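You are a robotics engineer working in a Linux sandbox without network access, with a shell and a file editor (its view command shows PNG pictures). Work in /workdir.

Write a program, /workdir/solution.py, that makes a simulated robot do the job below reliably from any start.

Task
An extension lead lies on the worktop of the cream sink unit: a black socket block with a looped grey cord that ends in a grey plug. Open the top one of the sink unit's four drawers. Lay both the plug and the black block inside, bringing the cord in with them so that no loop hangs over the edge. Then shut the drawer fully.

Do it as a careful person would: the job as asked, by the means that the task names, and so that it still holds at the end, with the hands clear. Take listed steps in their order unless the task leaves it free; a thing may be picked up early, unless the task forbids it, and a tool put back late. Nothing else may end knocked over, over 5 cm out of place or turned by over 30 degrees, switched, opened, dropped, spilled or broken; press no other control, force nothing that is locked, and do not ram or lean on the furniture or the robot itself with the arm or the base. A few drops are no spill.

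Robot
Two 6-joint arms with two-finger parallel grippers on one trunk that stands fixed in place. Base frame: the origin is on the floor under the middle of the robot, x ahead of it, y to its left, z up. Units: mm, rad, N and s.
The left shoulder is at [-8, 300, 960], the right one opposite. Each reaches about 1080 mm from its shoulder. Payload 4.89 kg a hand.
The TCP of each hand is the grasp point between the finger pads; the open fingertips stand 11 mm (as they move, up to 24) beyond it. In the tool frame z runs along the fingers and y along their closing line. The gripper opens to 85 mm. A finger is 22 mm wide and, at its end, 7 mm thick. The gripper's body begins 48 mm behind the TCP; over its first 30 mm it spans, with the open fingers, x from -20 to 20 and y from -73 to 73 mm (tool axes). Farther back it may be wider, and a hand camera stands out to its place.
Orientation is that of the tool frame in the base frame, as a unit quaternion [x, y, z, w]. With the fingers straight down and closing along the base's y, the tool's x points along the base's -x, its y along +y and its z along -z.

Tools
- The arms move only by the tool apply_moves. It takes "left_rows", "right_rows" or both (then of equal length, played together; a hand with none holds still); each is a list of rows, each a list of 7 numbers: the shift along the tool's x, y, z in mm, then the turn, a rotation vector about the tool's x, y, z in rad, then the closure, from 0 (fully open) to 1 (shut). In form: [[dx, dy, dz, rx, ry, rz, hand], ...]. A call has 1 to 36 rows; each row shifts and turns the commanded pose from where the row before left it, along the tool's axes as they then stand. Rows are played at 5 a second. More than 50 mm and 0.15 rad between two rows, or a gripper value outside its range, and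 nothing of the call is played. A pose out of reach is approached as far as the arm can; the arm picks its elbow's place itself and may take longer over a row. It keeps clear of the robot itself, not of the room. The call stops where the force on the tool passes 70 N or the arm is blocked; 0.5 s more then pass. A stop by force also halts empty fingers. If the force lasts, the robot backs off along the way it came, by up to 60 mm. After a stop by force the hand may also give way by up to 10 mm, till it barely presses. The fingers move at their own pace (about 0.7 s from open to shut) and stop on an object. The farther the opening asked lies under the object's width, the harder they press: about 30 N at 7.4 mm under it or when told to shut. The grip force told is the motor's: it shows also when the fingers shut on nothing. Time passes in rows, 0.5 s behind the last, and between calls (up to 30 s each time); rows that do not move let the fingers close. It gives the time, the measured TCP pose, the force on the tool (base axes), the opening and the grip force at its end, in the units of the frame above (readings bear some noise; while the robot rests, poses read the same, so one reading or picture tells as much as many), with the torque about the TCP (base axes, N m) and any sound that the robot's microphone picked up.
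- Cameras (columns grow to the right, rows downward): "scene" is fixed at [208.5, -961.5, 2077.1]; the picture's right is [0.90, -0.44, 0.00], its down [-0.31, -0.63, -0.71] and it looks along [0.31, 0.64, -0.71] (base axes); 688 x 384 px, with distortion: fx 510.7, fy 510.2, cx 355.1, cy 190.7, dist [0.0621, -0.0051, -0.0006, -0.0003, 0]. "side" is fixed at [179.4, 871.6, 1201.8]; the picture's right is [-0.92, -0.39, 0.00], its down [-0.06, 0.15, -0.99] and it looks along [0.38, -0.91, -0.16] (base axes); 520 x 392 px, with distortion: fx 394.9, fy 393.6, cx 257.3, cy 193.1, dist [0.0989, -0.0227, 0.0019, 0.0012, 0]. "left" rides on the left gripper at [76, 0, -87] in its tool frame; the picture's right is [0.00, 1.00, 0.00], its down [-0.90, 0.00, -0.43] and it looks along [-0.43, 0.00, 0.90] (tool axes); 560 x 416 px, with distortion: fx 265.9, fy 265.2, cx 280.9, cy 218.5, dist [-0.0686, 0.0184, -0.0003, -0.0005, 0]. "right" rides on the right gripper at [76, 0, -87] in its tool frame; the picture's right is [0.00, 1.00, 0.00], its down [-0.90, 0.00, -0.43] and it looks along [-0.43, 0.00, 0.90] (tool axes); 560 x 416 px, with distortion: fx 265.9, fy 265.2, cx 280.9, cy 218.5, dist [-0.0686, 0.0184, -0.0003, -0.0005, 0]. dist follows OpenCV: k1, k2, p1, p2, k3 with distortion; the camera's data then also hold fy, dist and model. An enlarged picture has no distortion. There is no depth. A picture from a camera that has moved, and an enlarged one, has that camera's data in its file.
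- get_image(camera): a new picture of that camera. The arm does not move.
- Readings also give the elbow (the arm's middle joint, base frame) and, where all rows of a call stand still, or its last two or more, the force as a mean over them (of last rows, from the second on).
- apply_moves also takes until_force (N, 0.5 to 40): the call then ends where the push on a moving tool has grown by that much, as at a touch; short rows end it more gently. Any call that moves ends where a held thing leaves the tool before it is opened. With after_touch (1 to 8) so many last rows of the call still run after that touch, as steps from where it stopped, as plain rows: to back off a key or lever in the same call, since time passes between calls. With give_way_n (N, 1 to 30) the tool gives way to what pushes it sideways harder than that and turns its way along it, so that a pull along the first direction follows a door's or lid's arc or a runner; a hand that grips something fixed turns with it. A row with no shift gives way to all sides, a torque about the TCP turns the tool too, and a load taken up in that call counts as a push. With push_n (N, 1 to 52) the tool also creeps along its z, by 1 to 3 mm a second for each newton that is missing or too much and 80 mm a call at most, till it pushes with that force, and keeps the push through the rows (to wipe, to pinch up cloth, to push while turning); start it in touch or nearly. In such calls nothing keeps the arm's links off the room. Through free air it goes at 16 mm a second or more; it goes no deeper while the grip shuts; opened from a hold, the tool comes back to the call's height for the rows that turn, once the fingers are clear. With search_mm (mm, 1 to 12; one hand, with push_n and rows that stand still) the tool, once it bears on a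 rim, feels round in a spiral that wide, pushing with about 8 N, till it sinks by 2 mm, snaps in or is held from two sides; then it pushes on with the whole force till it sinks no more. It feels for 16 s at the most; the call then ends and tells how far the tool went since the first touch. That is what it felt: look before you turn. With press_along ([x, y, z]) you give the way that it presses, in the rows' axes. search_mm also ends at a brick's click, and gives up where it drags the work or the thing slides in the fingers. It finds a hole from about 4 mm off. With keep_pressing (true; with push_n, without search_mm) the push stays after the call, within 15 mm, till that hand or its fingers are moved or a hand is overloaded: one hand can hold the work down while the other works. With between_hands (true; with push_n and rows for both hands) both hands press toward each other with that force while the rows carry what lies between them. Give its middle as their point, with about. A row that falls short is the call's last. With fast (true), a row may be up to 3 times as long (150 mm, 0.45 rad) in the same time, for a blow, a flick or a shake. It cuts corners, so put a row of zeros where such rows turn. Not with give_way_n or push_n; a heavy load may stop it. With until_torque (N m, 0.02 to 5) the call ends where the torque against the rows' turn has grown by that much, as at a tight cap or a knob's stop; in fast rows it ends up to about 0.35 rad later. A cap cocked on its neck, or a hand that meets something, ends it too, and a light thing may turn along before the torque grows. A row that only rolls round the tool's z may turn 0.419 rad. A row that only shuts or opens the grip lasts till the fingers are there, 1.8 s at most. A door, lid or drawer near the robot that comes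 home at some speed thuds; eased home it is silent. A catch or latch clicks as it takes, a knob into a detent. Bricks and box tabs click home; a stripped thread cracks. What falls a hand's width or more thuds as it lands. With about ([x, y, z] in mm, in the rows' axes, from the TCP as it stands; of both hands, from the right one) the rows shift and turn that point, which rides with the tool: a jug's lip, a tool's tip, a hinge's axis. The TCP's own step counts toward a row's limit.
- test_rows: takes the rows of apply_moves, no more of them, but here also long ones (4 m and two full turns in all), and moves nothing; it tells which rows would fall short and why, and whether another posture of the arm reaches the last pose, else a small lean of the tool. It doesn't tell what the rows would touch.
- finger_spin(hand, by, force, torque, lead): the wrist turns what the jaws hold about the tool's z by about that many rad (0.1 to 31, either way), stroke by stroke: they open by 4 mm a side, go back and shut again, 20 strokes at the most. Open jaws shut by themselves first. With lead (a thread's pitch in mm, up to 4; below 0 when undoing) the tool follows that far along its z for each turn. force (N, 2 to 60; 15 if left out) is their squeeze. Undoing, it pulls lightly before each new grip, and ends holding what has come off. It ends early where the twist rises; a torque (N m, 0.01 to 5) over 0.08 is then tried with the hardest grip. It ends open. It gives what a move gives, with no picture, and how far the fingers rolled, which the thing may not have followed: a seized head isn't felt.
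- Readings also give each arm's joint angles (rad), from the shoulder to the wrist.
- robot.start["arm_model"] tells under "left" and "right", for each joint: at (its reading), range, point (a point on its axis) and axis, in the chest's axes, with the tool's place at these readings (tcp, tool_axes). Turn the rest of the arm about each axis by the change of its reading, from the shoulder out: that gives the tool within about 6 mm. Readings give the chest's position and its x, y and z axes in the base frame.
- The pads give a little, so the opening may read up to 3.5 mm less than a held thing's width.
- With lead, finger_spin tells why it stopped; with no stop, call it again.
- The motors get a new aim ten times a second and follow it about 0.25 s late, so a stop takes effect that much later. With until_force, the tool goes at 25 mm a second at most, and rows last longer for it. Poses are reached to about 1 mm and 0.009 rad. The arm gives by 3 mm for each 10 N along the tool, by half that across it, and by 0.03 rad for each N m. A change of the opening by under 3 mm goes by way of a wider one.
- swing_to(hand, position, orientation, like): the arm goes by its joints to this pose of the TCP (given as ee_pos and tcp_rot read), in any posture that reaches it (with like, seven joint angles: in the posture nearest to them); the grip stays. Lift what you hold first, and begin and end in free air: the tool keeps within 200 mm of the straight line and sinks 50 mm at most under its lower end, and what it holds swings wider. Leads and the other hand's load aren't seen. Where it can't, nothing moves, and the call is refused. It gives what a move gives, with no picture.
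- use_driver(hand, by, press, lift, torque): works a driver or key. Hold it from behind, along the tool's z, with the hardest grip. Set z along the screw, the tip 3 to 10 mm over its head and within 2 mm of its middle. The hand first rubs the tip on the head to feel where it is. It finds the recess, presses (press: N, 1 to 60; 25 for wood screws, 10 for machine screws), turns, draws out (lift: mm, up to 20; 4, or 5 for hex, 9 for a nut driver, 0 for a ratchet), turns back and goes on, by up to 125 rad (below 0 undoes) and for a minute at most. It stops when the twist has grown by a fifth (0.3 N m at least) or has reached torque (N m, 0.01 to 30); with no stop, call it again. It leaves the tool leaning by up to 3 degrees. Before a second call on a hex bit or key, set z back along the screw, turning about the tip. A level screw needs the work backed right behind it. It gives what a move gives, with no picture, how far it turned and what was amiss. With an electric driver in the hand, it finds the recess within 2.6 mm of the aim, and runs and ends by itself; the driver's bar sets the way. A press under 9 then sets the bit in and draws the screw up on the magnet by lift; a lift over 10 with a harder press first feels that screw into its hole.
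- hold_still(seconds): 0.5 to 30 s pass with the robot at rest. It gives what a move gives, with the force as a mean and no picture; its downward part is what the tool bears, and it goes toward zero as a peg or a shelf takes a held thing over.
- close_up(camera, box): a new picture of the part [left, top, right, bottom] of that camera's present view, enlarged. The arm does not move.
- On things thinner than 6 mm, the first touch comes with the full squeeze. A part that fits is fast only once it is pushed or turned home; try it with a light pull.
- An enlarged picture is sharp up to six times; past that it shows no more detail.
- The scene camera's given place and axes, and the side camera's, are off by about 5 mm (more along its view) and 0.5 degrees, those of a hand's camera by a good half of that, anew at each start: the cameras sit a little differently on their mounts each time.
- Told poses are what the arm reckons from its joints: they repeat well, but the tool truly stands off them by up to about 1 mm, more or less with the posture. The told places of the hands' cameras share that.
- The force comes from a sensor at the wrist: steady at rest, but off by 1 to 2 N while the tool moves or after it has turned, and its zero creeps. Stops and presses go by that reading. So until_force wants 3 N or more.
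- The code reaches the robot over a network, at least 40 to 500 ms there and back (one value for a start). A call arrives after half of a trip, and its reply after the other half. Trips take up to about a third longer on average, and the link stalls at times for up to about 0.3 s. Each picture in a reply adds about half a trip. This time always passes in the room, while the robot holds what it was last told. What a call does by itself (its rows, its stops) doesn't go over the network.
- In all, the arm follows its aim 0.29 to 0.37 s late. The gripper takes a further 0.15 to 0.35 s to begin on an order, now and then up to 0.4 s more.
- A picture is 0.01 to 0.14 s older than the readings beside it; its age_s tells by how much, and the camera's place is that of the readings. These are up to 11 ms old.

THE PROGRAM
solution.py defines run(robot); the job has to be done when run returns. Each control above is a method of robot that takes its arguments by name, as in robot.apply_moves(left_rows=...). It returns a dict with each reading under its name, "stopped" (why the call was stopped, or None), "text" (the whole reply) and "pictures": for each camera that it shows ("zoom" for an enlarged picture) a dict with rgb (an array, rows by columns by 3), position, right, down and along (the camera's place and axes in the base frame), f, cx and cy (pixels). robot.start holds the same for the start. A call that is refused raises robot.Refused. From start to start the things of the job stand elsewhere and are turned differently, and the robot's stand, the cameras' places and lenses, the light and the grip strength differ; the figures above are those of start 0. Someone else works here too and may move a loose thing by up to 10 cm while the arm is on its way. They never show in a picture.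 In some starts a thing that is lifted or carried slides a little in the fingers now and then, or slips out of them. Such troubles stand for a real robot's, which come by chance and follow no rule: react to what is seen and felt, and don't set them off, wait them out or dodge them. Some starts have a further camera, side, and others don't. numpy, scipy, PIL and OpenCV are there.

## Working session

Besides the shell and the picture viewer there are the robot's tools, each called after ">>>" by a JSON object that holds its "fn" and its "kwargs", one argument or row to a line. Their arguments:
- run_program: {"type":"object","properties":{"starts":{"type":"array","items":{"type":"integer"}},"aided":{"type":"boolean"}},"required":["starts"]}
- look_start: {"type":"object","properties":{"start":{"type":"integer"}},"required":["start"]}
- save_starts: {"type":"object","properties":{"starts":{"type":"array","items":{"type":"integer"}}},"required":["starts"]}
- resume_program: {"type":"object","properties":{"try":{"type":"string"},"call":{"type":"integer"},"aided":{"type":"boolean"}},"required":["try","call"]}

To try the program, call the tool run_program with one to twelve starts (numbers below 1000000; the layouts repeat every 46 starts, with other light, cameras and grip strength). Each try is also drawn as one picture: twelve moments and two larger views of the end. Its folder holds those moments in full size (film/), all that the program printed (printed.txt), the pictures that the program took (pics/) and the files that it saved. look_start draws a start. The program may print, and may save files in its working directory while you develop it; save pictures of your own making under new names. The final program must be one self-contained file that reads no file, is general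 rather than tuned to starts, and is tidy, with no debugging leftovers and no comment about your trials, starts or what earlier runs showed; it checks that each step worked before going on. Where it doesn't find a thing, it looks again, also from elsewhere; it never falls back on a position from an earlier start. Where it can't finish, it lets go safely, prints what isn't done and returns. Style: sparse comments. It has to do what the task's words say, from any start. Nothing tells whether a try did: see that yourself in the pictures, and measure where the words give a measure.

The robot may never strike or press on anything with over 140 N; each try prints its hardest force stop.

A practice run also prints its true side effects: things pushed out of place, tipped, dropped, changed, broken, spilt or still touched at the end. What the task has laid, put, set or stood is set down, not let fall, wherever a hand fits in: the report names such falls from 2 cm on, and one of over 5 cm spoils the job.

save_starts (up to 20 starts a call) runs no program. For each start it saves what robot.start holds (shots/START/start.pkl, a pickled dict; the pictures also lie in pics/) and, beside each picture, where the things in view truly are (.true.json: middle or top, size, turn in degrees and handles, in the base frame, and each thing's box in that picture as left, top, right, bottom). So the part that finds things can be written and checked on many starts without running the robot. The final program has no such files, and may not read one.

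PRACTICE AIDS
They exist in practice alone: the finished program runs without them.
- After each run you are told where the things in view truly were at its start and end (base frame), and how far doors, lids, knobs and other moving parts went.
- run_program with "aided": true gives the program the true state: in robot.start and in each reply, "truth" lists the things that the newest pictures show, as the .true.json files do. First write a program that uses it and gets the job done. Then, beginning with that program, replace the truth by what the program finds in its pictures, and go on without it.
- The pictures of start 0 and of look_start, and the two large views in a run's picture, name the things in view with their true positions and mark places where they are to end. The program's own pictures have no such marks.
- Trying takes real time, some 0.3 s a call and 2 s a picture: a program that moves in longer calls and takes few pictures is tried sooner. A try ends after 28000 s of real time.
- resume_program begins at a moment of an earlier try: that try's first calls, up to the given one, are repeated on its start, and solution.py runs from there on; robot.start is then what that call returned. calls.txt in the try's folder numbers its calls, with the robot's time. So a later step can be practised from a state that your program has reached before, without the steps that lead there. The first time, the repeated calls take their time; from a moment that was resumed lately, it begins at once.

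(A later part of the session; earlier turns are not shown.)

```bash
cd /workdir/dev; cat a_head.py b_pic.py
```

```text
"""Puts the extension lead into the top drawer of the sink unit and shuts the drawer.

Lengths are in mm. The unit's frame has its origin on the floor under the top handle's
middle, with u into the unit, v to the left and z up.
"""
import cv2
import numpy as np
from scipy import ndimage
from scipy.optimize import least_squares
from scipy.spatial import cKDTree
from scipy.spatial.transform import Rotation

HANDS = ("left", "right")
UP = np.array([0.0, 0.0, 1.0])

TOP_Z, TOP_FRONT, TOP_BACK, TOP_END = 910.0, -3.0, 617.0, -321.0
SINK_U, SINK_V = (89.0, 599.0), (457.5, 999.0)
HANDLE_Z, FLOOR_Z, RIM_Z, PANEL_Z, ROOF_Z = 805.0, 768.0, 838.0, 872.0, 872.0
PANEL_U, INNER_U, INNER_V, FULL_TRAVEL = (40.0, 58.0), (70.0, 554.0), 257.0, 475.0
PLATFORM_X, PLATFORM_Z = 168.0, 797.0


def unit(v):
    v = np.asarray(v, float)
    return v / max(np.linalg.norm(v), 1e-9)


def turn(axis, degrees):
    return Rotation.from_rotvec(unit(axis) * np.radians(degrees)).as_matrix()


def frame(z, y):
    z = unit(z)
    y = unit(y - z * np.dot(y, z))
    return np.column_stack([np.cross(y, z), y, z])


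def heading(degrees):
    return turn(UP, degrees)[:, 0]


def azimuth(way):
    return np.degrees(np.arctan2(way[1], way[0]))


def wrapped(degrees):
    return (degrees + 180) % 360 - 180


class Pose:
    def __init__(self, place, axes):
        self.place, self.axes = np.array(place, float), axes

    def to_base(self, points):
        return self.place + np.asarray(points, float) @ self.axes.T

    def from_base(self, points):
        return (np.asarray(points, float) - self.place) @ self.axes

    def shifted(self, by):
        return Pose(self.place + by, self.axes)

    def backed(self, length):
        return self.shifted(-length * self.axes[:, 2])

    def turned(self, axis, degrees, about=None):
        about, rotation = self.place if about is None else about, turn(axis, degrees)
        return Pose(about + rotation @ (self.place - about), rotation @ self.axes)

    def turn_to(self, other):
        return Rotation.from_matrix(other.axes @ self.axes.T).as_rotvec()

    def toward(self, other, share):
        return Pose(self.place + share * (other.place - self.place),
                    Rotation.from_rotvec(share * self.turn_to(other)).as_matrix() @ self.axes)


def sample(image, px):
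    px = np.asarray(px, np.float32)
    flat = px.reshape(-1, 2)
    pad = -len(flat) % 1024
    flat = np.vstack([flat, np.zeros((pad, 2), np.float32)]).reshape(-1, 1024, 2)
    out = cv2.remap(image, flat, None, cv2.INTER_LINEAR, borderMode=cv2.BORDER_REPLICATE)
    out = out.reshape((-1,) + image.shape[2:])[:px.size // 2]
    return out.reshape(px.shape[:-1] + image.shape[2:])


# ---------------------------------------------------------------- pictures

CAMERA_AT = np.array([76.3, 0.0, -86.5])
CAMERA_AXES = np.array([[0.0, 1.0, 0.0], [-0.9029, 0.0, -0.4299], [-0.4299, 0.0, 0.9029]])
FINGER_OUTLINE = np.array([(-0.33, 0.13), (-0.30, 0.30), (-0.40, 0.57), (-0.37, 0.62), (0.0, 0.62),
                           (0.0, 1.2), (-1.5, 1.2), (-1.5, 0.52), (-0.98, 0.43), (-0.76, 0.42),
                           (-0.55, 0.17), (-0.46, 0.13)])


class Picture:
    """A hand camera's picture; slack is the camera's offset on its mount (turn, shift)."""

    def __init__(self, data, hand, slack=np.zeros(6)):
        self.hand = hand
        self.rgb = np.asarray(data["rgb"])
        self.height, self.width = self.rgb.shape[:2]
        self.focal = np.array([data["f"], data.get("fy", data["f"])], float)
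        self.middle = np.array([data["cx"], data["cy"]], float)
        self.dist = np.array(data.get("dist", np.zeros(5)), float)
        axes = np.array([data["right"], data["down"], data["along"]], float)
        self.told = np.array(data["position"], float), Rotation.from_matrix(axes).as_matrix()
        self.correct(slack)
        self.grey = cv2.GaussianBlur(self.rgb.astype(np.float32).mean(2), (0, 0), 0.7)
        self.grey /= max(np.percentile(self.grey[:self.height * 2 // 3], 90), 1.0)
        self.log = np.log(self.grey + 0.07)
        self.free = np.ones(self.grey.shape, np.uint8)
        for side in (1, -1):
            outline = FINGER_OUTLINE * [side, 1]
            cv2.fillPoly(self.free, [np.round(self.pixel(outline)).astype(np.int32)], 0)

    def leave_out(self, middles, radii):
        for middle, radius in zip(middles, radii):
            depth = self.depth(middle)
            if depth > radius and np.linalg.norm(middle - self.place) < 2.2 * depth:
                size = 1.3 * radius * self.focal[0] * np.linalg.norm(middle - self.place) / depth ** 2
                cv2.circle(self.free, tuple(int(k) for k in self.project(middle)), int(size), 0, -1)

    def correct(self, slack):
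        place, axes = self.told
        self.place = place + axes.T @ slack[3:]
        self.axes = Rotation.from_rotvec(slack[:3]).as_matrix() @ axes

    def pixel(self, xy):
        x, y = xy[..., 0], xy[..., 1]
        k1, k2, p1, p2 = self.dist[:4]
        r2 = np.minimum(x * x + y * y, 4.0)
        radial = 1 + k1 * r2 + k2 * r2 * r2
        bent = np.stack([x * radial + 2 * p1 * x * y + p2 * (r2 + 2 * x * x),
                         y * radial + 2 * p2 * x * y + p1 * (r2 + 2 * y * y)], -1)
        return bent * self.focal + self.middle

    def depth(self, points):
        return (points - self.place) @ self.axes[2]

    def project(self, points):
        local = (points - self.place) @ self.axes.T
        return self.pixel(local[..., :2] / np.maximum(local[..., 2:], 1.0))

    def rays(self, px):
        matrix = np.array([[self.focal[0], 0, self.middle[0]], [0, self.focal[1], self.middle[1]], [0, 0, 1]])
        xy = cv2.undistortPoints(np.array(px, float).reshape(-1, 1, 2), matrix, self.dist).reshape(-1, 2)
        return np.column_stack([xy, np.ones(len(xy))]) @ self.axes

    def at_height(self, px, z):
        rays = self.rays(px)
        return self.place + rays * ((z - self.place[2]) / np.minimum(rays[:, 2:], -1e-3))

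    def inside(self, px, margin=2):
        return ((px >= margin) & (px <= np.array([self.width, self.height]) - 1 - margin)).all(-1)

    def shows(self, px, margin=2):
        return self.inside(px, margin) & (sample(self.free, px) > 0)

    def edge_near(self, px, normals, reach):
        """Offset along each normal to the steepest rise in brightness, and that rise per pixel."""
        steps = np.arange(-reach - 1.0, reach + 1.01, 0.5)
        along = normals[:, ::-1] * [1, -1]
        line = px[:, None] + steps[:, None] * normals[:, None]
        profile = sum(sample(self.grey, line + k * along[:, None]) for k in (-1, 0, 1)) / 3
        slope = profile[:, 2:] - profile[:, :-2]
        best = np.argmax(slope[:, 1:-1], 1) + 1
        rows = np.arange(len(px))
        a, b, c = (slope[rows, best + k] for k in (-1, 0, 1))
        shift = np.clip(0.5 * (a - c) / np.minimum(a - 2 * b + c, -1e-6), -0.5, 0.5)
        return steps[best + 1] + 0.5 * shift, b / (profile[rows, best + 1] + 0.035)


# ---------------------------------------------------------------- the sink unit

def edge_points(lines):
    """Points along lines (from, to, count, side) with steps along them and to their bright side."""
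    points, ahead, bright = [], [], []
    for a, b, count, side in lines:
        a, b = np.array(a, float), np.array(b, float)
        points.append(np.linspace(a, b, count))
        ahead.append(np.tile(unit(b - a), (count, 1)))
        bright.append(np.tile(np.array(side, float), (count, 1)))
    return np.vstack(points), np.vstack(ahead), np.vstack(bright)


UNIT_LINES = [
    ((TOP_FRONT, TOP_END + 20, TOP_Z), (TOP_FRONT, 900, TOP_Z), 60, (1, 0, 0)),
    ((TOP_FRONT + 20, TOP_END, TOP_Z), (TOP_BACK - 20, TOP_END, TOP_Z), 40, (0, 1, 0)),
    ((SINK_U[0] + 30, SINK_V[0], TOP_Z), (SINK_U[1] - 30, SINK_V[0], TOP_Z), 30, (0, -1, 0)),
    ((SINK_U[0], SINK_V[0] + 30, TOP_Z), (SINK_U[0], SINK_V[1] - 60, TOP_Z), 30, (-1, 0, 0)),
    ((SINK_U[1], SINK_V[0] + 30, TOP_Z), (SINK_U[1], SINK_V[1] - 60, TOP_Z), 20, (1, 0, 0)),
    ((TOP_BACK, TOP_END + 20, TOP_Z), (TOP_BACK, SINK_V[0] - 30, TOP_Z), 30, (-1, 0, 0)),
]
FINGER_LINES = [line for s in (1, -1) for line in (
    ((-11, 42.5 * s, -20), (-11, 42.5 * s, 4), 10, (-1, -s, 0)),
    ((-6, 42.5 * s, 11), (5, 42.5 * s, 11), 6, (0, -s, 1)),
    ((9.8, 44.5 * s, 9.8), (9.8, 47.5 * s, 9.8), 4, (1, 0, 1)))]


class Unit(Pose):
    """The sink unit with its top drawer out by travel."""

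    def __init__(self, x, y, yaw, travel=0.0):
        super().__init__([x, y, 0.0], turn(UP, yaw))
        self.pose, self.travel = np.array([x, y, yaw], float), travel
        self.u, self.v = self.axes[:, 0], self.axes[:, 1]

    @property
    def front(self):
        return INNER_U[0] - self.travel

    def boxes(self):
        out, wall = self.travel, INNER_V + 12
        return np.array([
            [(TOP_FRONT, TOP_END, ROOF_Z), (TOP_BACK, SINK_V[0] + 35, TOP_Z)],
            [(TOP_FRONT, TOP_END, ROOF_Z), (SINK_U[0] + 35, 1600, TOP_Z)],
            [(SINK_U[1] - 85, TOP_END, ROOF_Z), (TOP_BACK, 1600, TOP_Z)],
            [(PANEL_U[0] - out, -298, 700), (PANEL_U[1] - out, 298, PANEL_Z)],
            [(PANEL_U[1] - out, -wall, 700), (INNER_U[0] - out, wall, RIM_Z)],
            [(PANEL_U[1] - out, -wall, 700), (PANEL_U[0], -INNER_V, RIM_Z)],
            [(PANEL_U[1] - out, INNER_V, 700), (PANEL_U[0], wall, RIM_Z)],
            [(PANEL_U[1] - out, -wall, 700), (INNER_U[1] - out, wall, FLOOR_Z)],
            [(PANEL_U[0], TOP_END + 20, 0), (TOP_BACK, -INNER_V, ROOF_Z)],
            [(PANEL_U[0], INNER_V, 0), (TOP_BACK, SINK_V[0] + 35, ROOF_Z)],
            [(PANEL_U[0], INNER_V, 0), (SINK_U[0] + 35, 1600, ROOF_Z)],
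            [(TOP_BACK - 20, TOP_END, 0), (TOP_BACK + 100, 1600, TOP_Z + 30)],
            [(TOP_BACK, -1500, 0), (TOP_BACK + 100, 1600, 2500)]], float)

    def edges(self):
        """Straight edges that look like thin lines in a picture: both ends and a radius."""
        out, wall = self.travel, INNER_V + 6
        across = [(TOP_BACK - 14, TOP_Z + 18, 22, TOP_END, 900), (TOP_FRONT, TOP_Z - 5, 6, TOP_END, 900),
                  (TOP_FRONT, ROOF_Z + 8, 8, TOP_END, 900), (-out, HANDLE_Z, 8, -105, 105),
                  (49 - out, PANEL_Z - 3, 10, -300, 300), (64 - out, RIM_Z, 9, -wall, wall),
                  (self.front, FLOOR_Z, 4, -wall, wall), (INNER_U[1] - out, FLOOR_Z, 4, -wall, wall)]
        along = [(SINK_V[0] + 12, TOP_Z, 20, SINK_U[0], SINK_U[1]), (TOP_END, TOP_Z, 5, TOP_FRONT, TOP_BACK)]
        along += [(side * v, z, radius, self.front - 12, PANEL_U[1]) for side in (1, -1)
                  for v, z, radius in ((wall, RIM_Z, 7), (INNER_V, FLOOR_Z, 4))]
        return ([((u, v0, z), (u, v1, z), radius) for u, z, radius, v0, v1 in across]
                + [((u0, v, z), (u1, v, z), radius) for v, z, radius, u0, u1 in along])

    def gap_to(self, points):
        """Distance of points from the furniture and the robot's platform; below zero inside them."""
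        boxes = self.boxes()
        local = self.from_base(points)[..., None, :]
        out = np.maximum(boxes[:, 0] - local, local - boxes[:, 1])
        gaps = np.linalg.norm(np.maximum(out, 0), axis=-1) + np.minimum(out.max(-1), 0)
        return np.minimum(gaps.min(-1), np.maximum(points[..., 0] - PLATFORM_X, points[..., 2] - PLATFORM_Z))

    def hides(self, picture, points):
        eye = self.from_base(picture.place).astype(np.float32)
        steps = 1 / (self.from_base(points).astype(np.float32) - eye + 1e-4)
        hidden = np.zeros(points.shape[:-1], bool)
        for low, high in self.boxes()[:7].astype(np.float32):
            one, other = (low - eye) * steps, (high - eye) * steps
            enter, leave = np.minimum(one, other).max(-1), np.maximum(one, other).min(-1)
            hidden |= (enter < leave) & (enter < 0.98) & (leave > 0)
        return hidden

    def grid(self, u_range, v_range, z, cell):
        u, v = np.meshgrid(np.arange(*u_range, cell), np.arange(*v_range, cell), indexing="ij")
        return self.to_base(np.stack([u, v, np.full_like(u, z)], -1))


def search_unit(pictures):
    """The unit's pose at which the worktop's and the sink's edges fit the pictures best."""
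    cell, size = 5.0, 480
    middle = np.array([800.0, 0.0])
    offsets = (np.arange(size) - size / 2) * cell
    x, y = np.meshgrid(offsets + middle[0], offsets + middle[1])
    plane = np.stack([x, y, np.full_like(x, TOP_Z)], -1)
    slopes, seen = np.zeros((size, size, 2), np.float32), np.zeros((size, size), np.float32)
    for picture in pictures:
        px = picture.project(plane)
        valid = cv2.erode(picture.shows(px).astype(np.uint8), np.ones((7, 7)))
        view = cv2.GaussianBlur(sample(picture.log, px), (0, 0), 1.2)
        slope = np.stack(np.gradient(view)[::-1], -1)
        slopes += slope / (np.linalg.norm(slope, axis=2, keepdims=True) + 0.04) * valid[..., None]
        seen += valid
    slopes /= np.maximum(seen, 1)[..., None]
    points, _, bright = edge_points([(a, b, int(np.linalg.norm(np.subtract(a, b)) / cell), side)
                                     for a, b, _, side in UNIT_LINES])
    best = (-np.inf, None)
    for yaw in np.arange(-80, 80.1, 1.25):
        axes = turn(UP, yaw)[:2, :2]
        cells = np.round(points[:, :2] @ axes.T / cell).astype(int) + size // 2
        normals = bright[:, :2] @ axes.T
        score = 0
        for k in (0, 1):
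            kernel = np.zeros((size + 1, size + 1), np.float32)
            np.add.at(kernel, (cells[:, 1], cells[:, 0]), normals[:, k])
            score = score + cv2.filter2D(slopes[..., k], -1, kernel, borderType=cv2.BORDER_CONSTANT)
        cell_at = np.unravel_index(np.argmax(score), score.shape)
        if score[cell_at] > best[0]:
            best = (score[cell_at], Unit(x[cell_at], y[cell_at], yaw))
    return best[1]


def fit_unit(pictures, guess, slack):
    """Refines the unit's pose and both cameras' slack on the unit's and the open fingers' edges."""
    unit_edges, finger_edges = edge_points(UNIT_LINES), edge_points(FINGER_LINES)
    spread = np.tile([0.005] * 3 + [3.0] * 3, 2)

    def projected(values, picture, on_fingers, points):
        own = values[3:9] if picture.hand == "left" else values[9:]
        picture.correct(own)
        if on_fingers:
            place, axes = picture.told
            return picture.project(place + (points - CAMERA_AT) @ CAMERA_AXES.T @ axes)
        return picture.project(Unit(*values[:3]).to_base(points))

    def misfit(values, matches):
        gaps = [((projected(values, picture, on_fingers, points) - found) * normals).sum(1) * weight
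                for picture, on_fingers, points, found, normals, weight in matches]
        gaps = np.concatenate(gaps)
        return np.concatenate([gaps / (1 + gaps ** 2) ** 0.375, 2 * values[3:] / spread])

    values = np.concatenate([guess.pose, slack["left"], slack["right"]])
    for reach in (10, 6, 3, 2):
        matches, expected = [], 0
        for picture in pictures:
            for on_fingers, (points, ahead, bright) in ((False, unit_edges), (True, finger_edges)):
                px, on, off = (projected(values, picture, on_fingers, p)
                               for p in (points, points + ahead, points + bright))
                normals = (on - px)[:, ::-1] * [1, -1]
                normals *= np.sign((normals * (off - px)).sum(1, keepdims=True))
                normals /= np.linalg.norm(normals, axis=1, keepdims=True) + 1e-9
                offset, rise = picture.edge_near(px, normals, reach * (1.5 if on_fingers else 1))
                shown = picture.inside(px, 8) if on_fingers else picture.shows(px, 8)
                good = shown & (rise > 0.025)
                expected += shown.sum()
                if good.any():
                    weight = np.minimum(rise[good] / 0.08, 1)
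                    matches.append((picture, on_fingers, points[good],
                                    (px + offset[:, None] * normals)[good], normals[good], weight))
        if not matches:
            return guess, slack, 0.0
        fit = least_squares(misfit, values, x_scale=np.r_[3, 3, 0.3, spread], args=(matches,), max_nfev=15)
        values = fit.x
    share = (np.abs(misfit(values, matches)[:-12]) < 0.7).sum() / max(expected, 1)
    return Unit(*values[:3], guess.travel), {"left": values[3:9], "right": values[9:]}, share
```

```bash
cd /workdir/dev; cat c_block.py d_cord.py e_plug.py
```

```text
# ---------------------------------------------------------------- the block

def rounded(x0, x1, half_width, radius, heights):
    a = np.radians(np.arange(0, 360, 15) + 7.5)
    x = np.where(np.cos(a) > 0, x1 - radius, x0 + radius) + radius * np.cos(a)
    y = np.sign(np.sin(a)) * (half_width - radius) + radius * np.sin(a)
    return np.vstack([np.column_stack([x, y, np.full_like(x, z)]) for z in heights])


BLOCK_SHAPE = np.vstack([rounded(-66.3, 66.3, 35, 18.5, (-19, 1.5)), rounded(-59, 59, 28, 12, (-23,)),
                         rounded(-60.5, 30, 20, 20, (21.5,)), rounded(32, 60, 18, 6, (22,)),
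                         rounded(35, 57, 10, 2, (29.5,))])


class Block(Pose):
    """x runs to the cord's end of the block and z out of its sockets."""

    def moved(self, step):
        return Block(self.place + step[:3], Rotation.from_rotvec(step[3:]).as_matrix() @ self.axes)

    def gap_to(self, points):
        return np.linalg.norm(np.maximum(np.abs(self.from_base(points)) - [67.5, 36, 23], 0), axis=-1)

    def outline(self, picture, count=64):
        """Points of the shape on its outline in the picture, their pixels and the outward normals."""
        px = picture.project(self.to_base(BLOCK_SHAPE))
        hull = cv2.convexHull(px.astype(np.float32), returnPoints=False)[:, 0]
        hull = np.append(hull, hull[0])
        run = np.r_[0, np.cumsum(np.linalg.norm(np.diff(px[hull], axis=0), axis=1))]
        at = np.linspace(0, run[-1], count, endpoint=False)
        points = np.column_stack([np.interp(at, run, BLOCK_SHAPE[hull, k]) for k in range(3)])
        px = picture.project(self.to_base(points))
        normals = (np.roll(px, -1, 0) - np.roll(px, 1, 0))[:, ::-1] * [1, -1]
        return points, px, normals / (np.linalg.norm(normals, axis=1, keepdims=True) + 1e-9)


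def block_edges(pictures, block, reach):
    """Where each picture shows the block's outline, and how many points of it were in view."""
    matches, expected = [], 0
    for picture in pictures:
        if picture.depth(block.place) < 90:
            continue
        points, px, normals = block.outline(picture)
        scale = picture.focal[0] / picture.depth(block.place)
        offset, rise = picture.edge_near(px, normals, int(np.ceil(reach * scale)))
        found = px + offset[:, None] * normals
        shown = picture.shows(px, 6) & picture.shows(px + 6 * normals)
        good = shown & (rise > 0.08) & (sample(picture.grey, found - 3 * normals) < 0.45)
        expected += shown.sum()
        matches.append((picture, points[good], found[good], normals[good] / scale))
    return matches, expected


def fit_block(pictures, block, reaches):
    """Refines the block's pose; also gives the share of its outline that the pictures bear out."""
    def gaps(pose):
        return np.concatenate([((picture.project(pose.to_base(points)) - found) * normals).sum(1)
                               for picture, points, found, normals in matches] + [[]])

    size = np.diag([1, 1, 1, 0.02, 0.02, 0.02])
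    for reach in reaches:
        matches, expected = block_edges(pictures, block, reach)
        for _ in range(3):
            now = gaps(block)
            slopes = np.column_stack([gaps(block.moved(0.1 * step)) - now for step in size]) / 0.1
            weighted = slopes.T / (1 + (4 * now / reach) ** 2)
            block = block.moved(size @ np.linalg.solve(weighted @ slopes + np.eye(6), -weighted @ now))
    return block, np.sum(1 / (1 + (gaps(block) / 1.2) ** 2)) / max(expected, 40)


def carve(pictures, points, image_of, least=2):
    """For each point the values, in rising order, of the pictures that show it; NaN for the others."""
    values = []
    for picture in pictures:
        px = picture.project(points)
        shown = picture.shows(px) & (picture.depth(points) > 60)
        values.append(np.where(shown, sample(image_of(picture), px), np.nan))
    values = np.sort(values, axis=0)
    values[:, np.isfinite(values).sum(0) < least] = np.nan
    return values


def find_block(pictures, plane, cell=5.0):
    """The block, looked for near a grid of points, and how well it fits."""
    brightest = np.fmax.reduce(carve(pictures, plane, lambda picture: picture.grey))
    dark = np.nan_to_num(np.clip((0.55 - brightest) / 0.25, 0, 1)).astype(np.float32)
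    mass = cv2.GaussianBlur(dark, (0, 0), 25 / cell, borderType=cv2.BORDER_CONSTANT)
    peak = np.unravel_index(np.argmax(mass), mass.shape)
    if mass[peak] < 0.1:
        return None, 0.0
    place = plane[peak]
    for _ in range(3):
        weights = (dark * (np.linalg.norm(plane - place, axis=2) < 85)).ravel() + 1e-9
        place = np.average(plane.reshape(-1, 3), 0, weights)
    along = np.linalg.eigh(np.cov(plane.reshape(-1, 3)[:, :2].T, aweights=weights))[1][:, 1]
    yaw = np.degrees(np.arctan2(along[1], along[0]))
    tries = [fit_block(pictures, Block(place + UP * lift, turn(UP, yaw + end) @ turn((1, 0, 0), roll)), (16, 10, 6))
             for end in (0, 180)
             for roll, lift in ((0, 0), (180, 8), (130, 12), (-130, 12), (75, 15), (-75, 15))]
    tries = sorted(tries, key=lambda fit: -fit[1])[:4]
    return max((fit_block(pictures, block, (6, 4, 4)) for block, _ in tries), key=lambda fit: fit[1])


# ---------------------------------------------------------------- the cord

def shifted(image, by):
    matrix = np.array([[1, 0, by[0]], [0, 1, by[1]]], float)
    return cv2.warpAffine(image, matrix, image.shape[::-1], flags=cv2.INTER_LINEAR | cv2.WARP_INVERSE_MAP,
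                          borderMode=cv2.BORDER_REPLICATE)


def on_furniture(picture, sink_unit, px, across):
    """Which of these line pixels lie along a straight edge of the unit."""
    found = np.zeros(len(px), bool)
    for a, b, radius in sink_unit.edges():
        points = sink_unit.to_base(np.linspace(a, b, int(np.linalg.norm(np.subtract(a, b)) / 3) + 2))
        line = picture.project(points)
        ways = np.gradient(line, axis=0)
        shown = picture.inside(line, -20) & (picture.depth(points) > 60)
        if shown.any():
            gap, k = cKDTree(line[shown]).query(px)
            ways = ways[shown][k] / (np.linalg.norm(ways[shown][k], axis=1, keepdims=True) + 1e-9)
            found |= ((gap < 2 + radius * picture.focal[0] / picture.depth(points[shown][k]))
                      & (np.abs((ways * across).sum(1)) < 0.17))
    return found


def find_lines(picture, sink_unit):
    """Middle pixels of thin dark or bright lines, and maps of the distance to them and of their angle."""
    y, x = np.mgrid[-9:10, -9:10]
    strength, angle = np.zeros_like(picture.log), np.zeros_like(picture.log)
    for a in np.arange(12) * np.pi / 12:
        across = np.array([-np.sin(a), np.cos(a)])
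        kernel = np.exp(-((x * np.cos(a) + y * np.sin(a)) / 3.5) ** 2 / 2 - (x * across[0] + y * across[1]) ** 2 / 1.5)
        smooth = cv2.filter2D(picture.log, -1, kernel / kernel.sum())
        for half in (3.5, 5.5, 8.5):
            core = (smooth + shifted(smooth, across * half * 0.3) + shifted(smooth, -across * half * 0.3)) / 3
            one, other = shifted(smooth, across * half), shifted(smooth, -across * half)
            dark, bright = np.minimum(one, other) - core, 0.5 * (core - np.maximum(one, other))
            value = np.maximum(dark, bright * (core < -0.1))
            angle[value > strength] = a
            strength = np.maximum(strength, value)
    doubled = cv2.GaussianBlur(strength[..., None] ** 2 * np.dstack([np.cos(2 * angle), np.sin(2 * angle)]), (0, 0), 2)
    angle = np.arctan2(doubled[..., 1], doubled[..., 0]) / 2
    strength = cv2.GaussianBlur(strength, (0, 0), 1.0)
    px = np.argwhere((strength > 0.035) & (picture.free > 0) & (picture.grey > 0.12))[:, ::-1]
    across = np.column_stack([-np.sin(angle[px[:, 1], px[:, 0]]), np.cos(angle[px[:, 1], px[:, 0]])])
    peak = np.all([sample(strength, px) >= sample(strength, px + k * across) for k in (-2, -1, 1, 2)], 0)
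    px, across = px[peak], across[peak]
    px = px[~on_furniture(picture, sink_unit, px, across)]
    middles = np.zeros(strength.shape, np.uint8)
    middles[px[:, 1], px[:, 0]] = 1
    _, labels, stats, _ = cv2.connectedComponentsWithStats(cv2.dilate(middles, np.ones((2, 2))))
    middles &= np.hypot(stats[:, 2], stats[:, 3])[labels] > 14
    return np.argwhere(middles)[:, ::-1].astype(float), cv2.distanceTransform(1 - middles, cv2.DIST_L2, 5), doubled


def line_planes(picture, doubled, px):
    """Normals of the planes through the camera that hold the picture's lines at these pixels."""
    value = sample(doubled, px)
    angle = np.arctan2(value[:, 1], value[:, 0]) / 2
    normals = np.cross(picture.rays(px), picture.rays(px + np.column_stack([np.cos(angle), np.sin(angle)])))
    return normals / np.linalg.norm(normals, axis=1, keepdims=True)


def find_cord(pictures, sink_unit, heights, allowed):
    """Points on thin lines that the pictures agree on, and the lines' directions there."""
    lines = [find_lines(picture, sink_unit) for picture in pictures]
    found = []
    for index, own in enumerate(pictures):
        starts = lines[index][0][::2]
        if not len(starts):
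            continue
        points = np.stack([own.at_height(starts, z) for z in heights], 1).reshape(-1, 3)
        ray = np.repeat(np.arange(len(starts)), len(heights))
        keep = allowed(points)
        points, ray = points[keep], ray[keep]
        if not len(points):
            continue
        pixels = [picture.project(points) for picture in pictures]
        shown = np.array([picture.shows(px) for picture, px in zip(pictures, pixels)])
        near = shown * np.array([np.exp(-(sample(line[1], px) * picture.depth(points) / picture.focal[0] / 5) ** 2)
                                 for picture, px, line in zip(pictures, pixels, lines)])
        keep = near.sum(0) > 2.2
        if not keep.any():
            continue
        points, ray = points[keep], ray[keep]
        shown = shown[:, keep] & ~np.array([sink_unit.hides(picture, points) for picture in pictures])
        near = near[:, keep] * shown * shown[index]
        planes = np.array([line_planes(picture, line[2], np.clip(px[keep], -50, 700))
                           for picture, px, line in zip(pictures, pixels, lines)])
        ways = np.linalg.eigh(np.einsum("vn,vni,vnj->nij", near, planes, planes))[1][..., 0]
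        votes = (near * np.exp(-(np.einsum("vni,ni->vn", planes, ways) / 0.2) ** 2)).sum(0)
        score = votes - 0.5 * shown.sum(0)
        order = np.lexsort((-score, ray))
        best = order[np.r_[True, np.diff(ray[order]) > 0]]
        best = best[(score[best] > 0) & (votes[best] > 2.2)]
        found.append(np.column_stack([points[best], ways[best], np.full(len(best), index)]))
    found = np.vstack(found + [np.zeros((0, 7))])
    near = cKDTree(found[:, :3]).query_ball_point(found[:, :3], 6.0)
    found = found[np.array([len(set(found[others, 6])) >= 3 for others in near], bool)]
    return chain_up(found[:, :3], found[:, 3:6])


def chain_up(points, ways, step=8.0):
    """Follows the points along their directions; gives the longer runs as rows of evenly spaced points."""
    if not len(points):
        return []
    tree, unused = cKDTree(points), np.ones(len(points), bool)
    chains = []
    for seed in np.argsort(-tree.query_ball_point(points, 8.0, return_length=True)):
        if not unused[seed]:
            continue
        halves, hits = [], 0
        for way in (ways[seed], -ways[seed]):
            place, half, missed = points[seed], [], 0
            while missed <= 2:
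                ahead = place + way * step
                near = np.array(tree.query_ball_point(ahead, 7.0 + missed), int)
                near = near[unused[near] & (np.abs(ways[near] @ way) > 0.7)]
                missed = missed + 1 if len(near) < 3 else 0
                if not missed:
                    own = unit(np.sign(ways[near] @ way) @ ways[near])
                    aside = points[near].mean(0) - ahead
                    ahead = ahead + aside - own * np.dot(aside, own)
                    unused[near[(points[near] - ahead) @ own < 0]] = False
                    way, hits = unit(own + 0.5 * unit(ahead - place)), hits + 1
                place = ahead
                half.append(place)
            halves.append(half[:-missed])
        unused[seed] = False
        chain = np.array(halves[0][::-1] + [points[seed]] + halves[1])
        if hits >= max(4, 0.6 * len(chain)):
            unused[np.concatenate(tree.query_ball_point(chain, 6.0)).astype(int)] = False
            chains.append(ndimage.gaussian_filter1d(chain, 0.7, axis=0, mode="nearest"))
    return chains


def attached(chains, ends, reach=90.0):
    """The chains that hang together with the lead's ends, with gaps up to reach, and all the long ones."""
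    kept, rest = [chain for chain in chains if len(chain) > 15], [chain for chain in chains if len(chain) <= 15]
    while rest:
        tree = cKDTree(np.vstack([*ends, *(chain[[0, -1]] for chain in kept)]))
        near = [tree.query(chain[[0, -1]])[0].min() < reach for chain in rest]
        if not any(near):
            break
        kept += [chain for chain, close in zip(rest, near) if close]
        rest = [chain for chain, close in zip(rest, near) if not close]
    return kept


# ---------------------------------------------------------------- the plug

PLUG_CELL = 2.5


def disc(radius):
    return cv2.getStructuringElement(cv2.MORPH_ELLIPSE, (2 * int(radius / PLUG_CELL) + 1,) * 2)


def darkness(pictures, plane, on_ground):
    """For a level grid, how grey it looks against the light ground in all pictures; NaN where unseen."""
    darks = [np.full(plane.shape[:2], np.nan)]
    for picture in pictures:
        px = picture.project(plane)
        ground = on_ground(picture, plane) & picture.shows(px)
        if not ground.any():
            continue
        view = cv2.GaussianBlur(sample(picture.log, px), (0, 0), 0.8)
        colour = cv2.GaussianBlur(sample(picture.rgb, px).astype(np.float32), (0, 0), 1.5) + 5
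        nearest = ndimage.distance_transform_edt(~ground, return_distances=False, return_indices=True)
        around = np.where(ground, view, cv2.dilate(np.where(ground, view, -9), disc(30))[tuple(nearest)])
        around = cv2.morphologyEx(around.astype(np.float32), cv2.MORPH_CLOSE, disc(40))
        coloured = cv2.dilate((colour[..., 1] > 1.35 * colour[..., 0]).astype(np.uint8), disc(8))
        dark = np.clip((around - view - 0.03) / 0.17, 0, 1) * (view > -1.35) * (coloured == 0)
        darks.append(np.where(ground, dark, np.nan))
    count = np.isfinite(darks).sum(0)
    return np.where(count >= 2, (np.fmin.reduce(darks) + np.nansum(darks, 0) / np.maximum(count, 1)) / 2, np.nan)


def find_plug(pictures, plane, on_ground, allowed=1.0):
    """The middle of the most plug-like patch, how plug-like it is, and the way that the cord leaves it."""
    dark = darkness(pictures, plane, on_ground)
    known = np.isfinite(dark).astype(np.float32)
    thick = cv2.morphologyEx(np.nan_to_num(dark, nan=1).astype(np.float32), cv2.MORPH_OPEN, disc(12.5))

    def mean_in(inner, outer, least):
        radius = np.hypot(*np.mgrid[-20:21, -20:21]) * PLUG_CELL
        kernel = ((radius >= inner) & (radius <= outer)).astype(np.float32)
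        total, area = (cv2.filter2D(image, -1, kernel / kernel.sum(), borderType=cv2.BORDER_CONSTANT)
                       for image in (thick * known, known))
        return total / np.maximum(area, least)

    score = (mean_in(0, 17, 0.5) - 0.8 * mean_in(30, 45, 0.2)) * allowed
    best = np.unravel_index(np.argmax(score), score.shape)
    weights = np.maximum(score - 0.7 * score[best], 0) * (np.linalg.norm(plane - plane[best], axis=2) < 25)
    place = np.average(plane.reshape(-1, 3), 0, weights.ravel() + 1e-12)
    spokes = np.array([[place + r * heading(a) for r in (22, 28, 34, 40)] for a in range(0, 360, 10)])
    along = np.nan_to_num(dark).ravel()[cKDTree(plane.reshape(-1, 3)).query(spokes)[1]]
    along = ndimage.gaussian_filter1d(np.prod(along + 0.15, 1), 1.0, mode="wrap")
    return Pose(place, turn(UP, 10 * np.argmax(along))), score[best]
```

```bash
cd /workdir/dev; cat f_body.py f2_plan.py
```

```text
# ---------------------------------------------------------------- the arms

DOWN = frame(-UP, np.array([0.0, 1.0, 0.0]))
MIRROR = {"left": np.array([1.0, -1.0, 1.0]), "right": np.ones(3)}
SHOULDER = np.array([60.0, -420.0, 960.0])


def posture(hand, pose, stretch=800.0):
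    """The wrist's roll and the places of the arm's outer joints, or None for a pose out of reach."""
    mirror = MIRROR[hand]
    x, z = pose.axes[:, 0] * mirror, pose.axes[:, 2] * mirror
    wrist = pose.place * mirror - 242 * z - SHOULDER
    radius = np.hypot(wrist[0], wrist[1])
    if radius < 210:
        return None
    out = heading(azimuth(wrist) - np.degrees(np.arcsin(134 / radius)))
    side = np.array([-out[1], out[0], 0.0])
    if abs(z @ side) > 0.96:
        return None
    link = unit(np.cross(z, side))
    bend = wrist - 100 * link
    roll = np.degrees(np.arctan2(np.cross(x, link) @ z, -link @ x))
    if not 230 < np.hypot(bend @ out, bend[2]) < stretch or abs(roll) > 170:
        return None
    return roll, (np.array([wrist, bend, bend - 134 * side]) + SHOULDER) * mirror


def tip_of(gap):
    return 24 - 13 * (gap / 85) ** 2


def hand_spheres(gap):
    """Middles in the tool frame and radii of spheres that cover a hand; the first ten are the fingers."""
    half, tip = gap / 2, tip_of(gap)
    rows = [row for s in (1, -1) for row in (
        (-6.5, s * (half + 3.5), tip - 5, 5), (6.5, s * (half + 3.5), tip - 5, 5), (0, s * (half + 3.5), tip - 16, 9),
        (0, s * (half + 7), tip - 32, 12), (0, s * (half + 14), tip - 48, 15))]
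    rows += [(0, s * (34 + half / 2), -63, 19) for s in (1, -1)]
    rows += [(0, 0, -78, 28), (0, 0, -115, 42), (0, 0, -160, 44), (0, 0, -205, 44),
             (82, 0, -99, 20), (55, 0, -120, 18), (-50, 0, -110, 22)]
    rows = np.array(rows, float)
    return rows[:, :3], rows[:, 3]


def closure_for(gap):
    return float(np.clip(1 - gap / 85, 0, 1))


class Body:
    def __init__(self, robot):
        self.robot, self.now = robot, dict(robot.start)
        self.closure = {hand: closure_for(self.gap(hand)) for hand in HANDS}
        self.slack = {hand: np.zeros(6) for hand in HANDS}

    def pose(self, hand):
        return Pose(self.now[hand + "_ee_pos"], Rotation.from_quat(self.now[hand + "_tcp_rot"]).as_matrix())

    def gap(self, hand):
        return float(self.now[hand + "_finger_gap"])

    def force(self, hand):
        return np.array(self.now[hand + "_contact_force"], float)

    def play(self, rows, **options):
        for first in range(0, max(map(len, rows.values())), 36):
            reply = self.robot.apply_moves(**{hand + "_rows": own[first:first + 36] for hand, own in rows.items()},
                                           **options)
            self.now.update(reply)
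            if reply["stopped"]:
                return False
        return True

    def follow(self, ways, step=40.0, **options):
        """Takes hands along equally many poses, in step with each other; tells whether nothing stopped them."""
        rows, last = {hand: [] for hand in ways}, {hand: self.pose(hand) for hand in ways}
        for poses in zip(*ways.values()):
            goals = dict(zip(ways, poses))
            count = int(max(max(np.linalg.norm(goal.place - last[hand].place) / step,
                                np.linalg.norm(last[hand].turn_to(goal)) / min(0.13, step / 200))
                            for hand, goal in goals.items())) + 1
            for hand, goal in goals.items():
                start = last[hand]
                for k in range(1, count + 1):
                    pose, before = start.toward(goal, k / count), last[hand]
                    rows[hand].append([*map(float, before.from_base(pose.place)),
                                       *map(float, before.turn_to(pose) @ before.axes), self.closure[hand]])
                    last[hand] = pose
        return self.play(rows, **options)

    def go(self, hand, *poses, **options):
        return self.follow({hand: poses}, **options)

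    def halfway(self, hand, goal):
        """The pose half way to a goal, turned the way round that the wrist allows."""
        start = self.pose(hand)
        middle = start.toward(goal, 0.5)
        ends = posture(hand, start, 900), posture(hand, goal, 900)
        if all(ends):
            roll = (ends[0][0] + ends[1][0]) / 2
            options = [(posture(hand, pose, 900), pose) for pose in (middle, middle.turned(middle.axes[:, 2], 180))]
            return min(options, key=lambda option: abs(option[0][0] - roll) if option[0] else 150)[1]
        return middle

    def travel(self, goals):
        return self.follow({hand: [self.halfway(hand, goal), goal] for hand, goal in goals.items()})

    def grip(self, **gaps):
        self.closure.update({hand: closure_for(gap) for hand, gap in gaps.items()})
        self.play({hand: [[0.0] * 6 + [self.closure[hand]]] * 2 for hand in gaps})

    def picture(self, hand):
        picture = Picture(self.robot.get_image(camera=hand)["pictures"][hand], hand, self.slack[hand])
        other = HANDS[hand == "left"]
        middles, radii = hand_spheres(self.gap(other))
        picture.leave_out(self.pose(other).to_base(middles), radii)
        return picture


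def view_pose(hand, eye, target, ahead):
    """A pose in reach, with the camera near eye, that has target in the clear part of the picture."""
    home = np.array([380.0, -280.0, 1330.0]) * MIRROR[hand]
    for share in np.linspace(0, 1, 26):
        place = eye + share * (home - eye)
        axes = frame(target - place, np.cross(UP, ahead)) @ turn((0, 1, 0), 12)
        pose = Pose(place - axes @ CAMERA_AT, axes)
        if posture(hand, pose, 785):
            break
    return pose


# ---------------------------------------------------------------- grasps and places

class Grasp:
    def __init__(self, cost, pose, gap, width):
        self.cost, self.pose, self.gap, self.width = cost, pose, gap, width


def tool_axes(line, slant, lean):
    """Both ways to point the fingers down, closing along a level line that is slanted, leaning about that line."""
    line = unit(line * [1, 1, 0])
    tilt = turn(np.cross(line, UP), slant) @ turn(line, lean)
    return [tilt @ frame(-UP, flip * line) for flip in (1, -1)]


LEANS = (0, 12, -12, 24, -24, 36, -36, 48, -48)


def block_grasps(block):
    """Grasps across the block's width and, where it lies on its side, across its sockets."""
    _, y, z = block.axes.T
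    spots = []
    if abs(z[2]) > 0.75:
        spots += [(abs(along) / 20 + rise / 10, (along, 0, -10 + np.sign(z[2]) * (2 + rise)), y, 85, 72)
                  for along in (0, -12, 12, -24, 24, -36) for rise in (0, 5, 10)]
    if abs(y[2]) > 0.55:
        spots += [(abs(along) / 20 + rise / 15, (along, np.sign(y[2]) * rise, 0), z, 66, 46)
                  for along in (8, -38) for rise in (8, 14, 20)]
    for cost, local, line, gap, width in spots:
        slant = np.degrees(np.arcsin(line[2]))
        for skew in (0, 8, -8, 16, -16):
            for lean in LEANS:
                for axes in tool_axes(line, slant + skew, lean):
                    yield Grasp(cost + abs(lean) / 15 + (skew / 11) ** 2 + abs(slant + skew) / 25,
                                Pose(block.to_base(local), axes), gap, width)


def plug_grasps(plug):
    for spin in (0, 15, -15, 30, -30, 45, -45):
        for slant in (0, 10, -10, 20, -20):
            for lean in LEANS:
                for axes in tool_axes(turn(UP, spin) @ plug.axes[:, 1], slant, lean):
                    for rise in (0, 5):
                        yield Grasp((spin / 25) ** 2 + abs(lean) / 30 + (slant / 14) ** 2 + rise / 6,
                                    Pose(plug.place + UP * (rise - 1), axes), 70, 40)


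def cord_in_way(grasp, cord):
    local = grasp.pose.from_base(cord)
    x, y, z = np.abs(local[:, 0]), np.abs(local[:, 1]), local[:, 2]
    fingers = (x < 17) & (y < grasp.gap / 2 + 13) & (y > grasp.width / 2 - 10) & (z < tip_of(grasp.width) + 3)
    return fingers.sum() + 0.2 * ((x < 25) & (y < 75) & (z < -45)).sum()


def arm_spheres(hand, pose, gap):
    arm = posture(hand, pose)
    if not arm:
        return None
    middles, radii = hand_spheres(gap)
    return np.vstack([pose.to_base(middles), arm[1]]), np.r_[radii, 62, 62, 62]


def hands_apart(poses):
    """The gap between the two arms at these poses; below zero if one is out of reach."""
    one, other = (arm_spheres(hand, poses[hand], 70) for hand in HANDS)
    if not one or not other:
        return -1.0
    return (np.linalg.norm(one[0][:, None] - other[0], axis=2) - one[1][:, None] - other[1]).min()


def gathered(block, plug, cord, span):
    """Where the cord will roughly lie, seen from the block with x to the plug, once the ends are span apart.

    Also gives how far the block and the plug should turn so that the cord bows out.
    """
    apart = np.linalg.norm((plug - block)[:2])
    local = (cord - block * [1, 1, 0]) @ turn(UP, azimuth(plug - block))
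    if span >= apart:
        return local, 0.0, 0.0
    between = local[(np.abs(local[:, 0] / apart - 0.55) < 0.3) & (np.hypot(*local[:, :2].T) > 160), 1]
    bow = between[np.argmax(np.abs(between))] if len(between) else 0.0
    side = -1 if bow < -70 else 1
    bow *= side
    new_bow = np.sqrt(bow ** 2 + 3 * (apart ** 2 - span ** 2) / 16)
    swing = side * np.degrees(np.arctan(4 * new_bow / span) - np.arctan(4 * bow / apart))
    share = np.clip(local[:, 0] / apart, 0, 1)
    bent = local + np.outer(share, (span - apart, 0, 0)) + np.outer(np.sin(np.pi * share), (0, side * (new_bow - bow), 0))
    near = np.clip((190 - np.linalg.norm(local[:, :2], axis=1)) / 80, 0, 1)[:, None]
    return near * local @ turn(UP, -0.5 * swing) + (1 - near) * bent, 0.5 * swing, -swing


def layouts(sink_unit, block, plug, cord):
    """Ways to lay the lead in the drawer, best first: cost, places and turns of both ends, and the cord."""
    apart, now = np.linalg.norm((plug - block.place)[:2]), azimuth(plug - block.place)
    body = block.to_base(BLOCK_SHAPE[:48:4])
    front, options = sink_unit.front, []
    u, v = (k.ravel() for k in np.meshgrid(np.arange(front + 50, -70, 15), np.arange(-60, 200, 15)))
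    for span in sorted({min(apart, limit) for limit in (300, 340, 380)}):
        local, block_turn, plug_turn = gathered(block.place, plug, cord, span)
        own = (body - block.place * [1, 1, 0]) @ turn(UP, now - block_turn)
        for way in range(-150, -29, 10):
            rotation = turn(UP, way)

            def outside(points, margin, back):
                points = points @ rotation.T
                du, dv = u[:, None] + points[:, 0], v[:, None] + points[:, 1]
                return np.maximum(np.maximum(front + margin - du, du - back), np.abs(dv) - INNER_V + margin).clip(0)

            cost = (outside(local, 25, INNER_U[1] - sink_unit.travel - 10) ** 2).sum(1) / 15000
            cost += outside(local, -300, -30).max(1) / 150 + outside(own, 45, -70).max(1) / 25
            cost += outside(np.array([(span, 0, 0)]), 85, -110)[:, 0] / 25
            cost += 100 * (outside(own, 12, -30).max(1) + outside(np.array([(span, 0, 0)]), 50, -70)[:, 0] > 0)
            whole = wrapped(way + sink_unit.pose[2] - now)
            cost += (apart - span) / 150 + (whole / 80) ** 2 + (abs(plug_turn) / 80) ** 2 + ((way + 90) / 60) ** 2
            for k in np.argsort(cost)[:40:8]:
                at = Pose(sink_unit.to_base((u[k], v[k], 0)), sink_unit.axes @ rotation)
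                options.append((cost[k], {"left": (at.place, whole + block_turn),
                                          "right": (at.to_base((span, 0, 0)), whole + plug_turn)}, at.to_base(local)))
    return sorted(options, key=lambda option: option[0])
```

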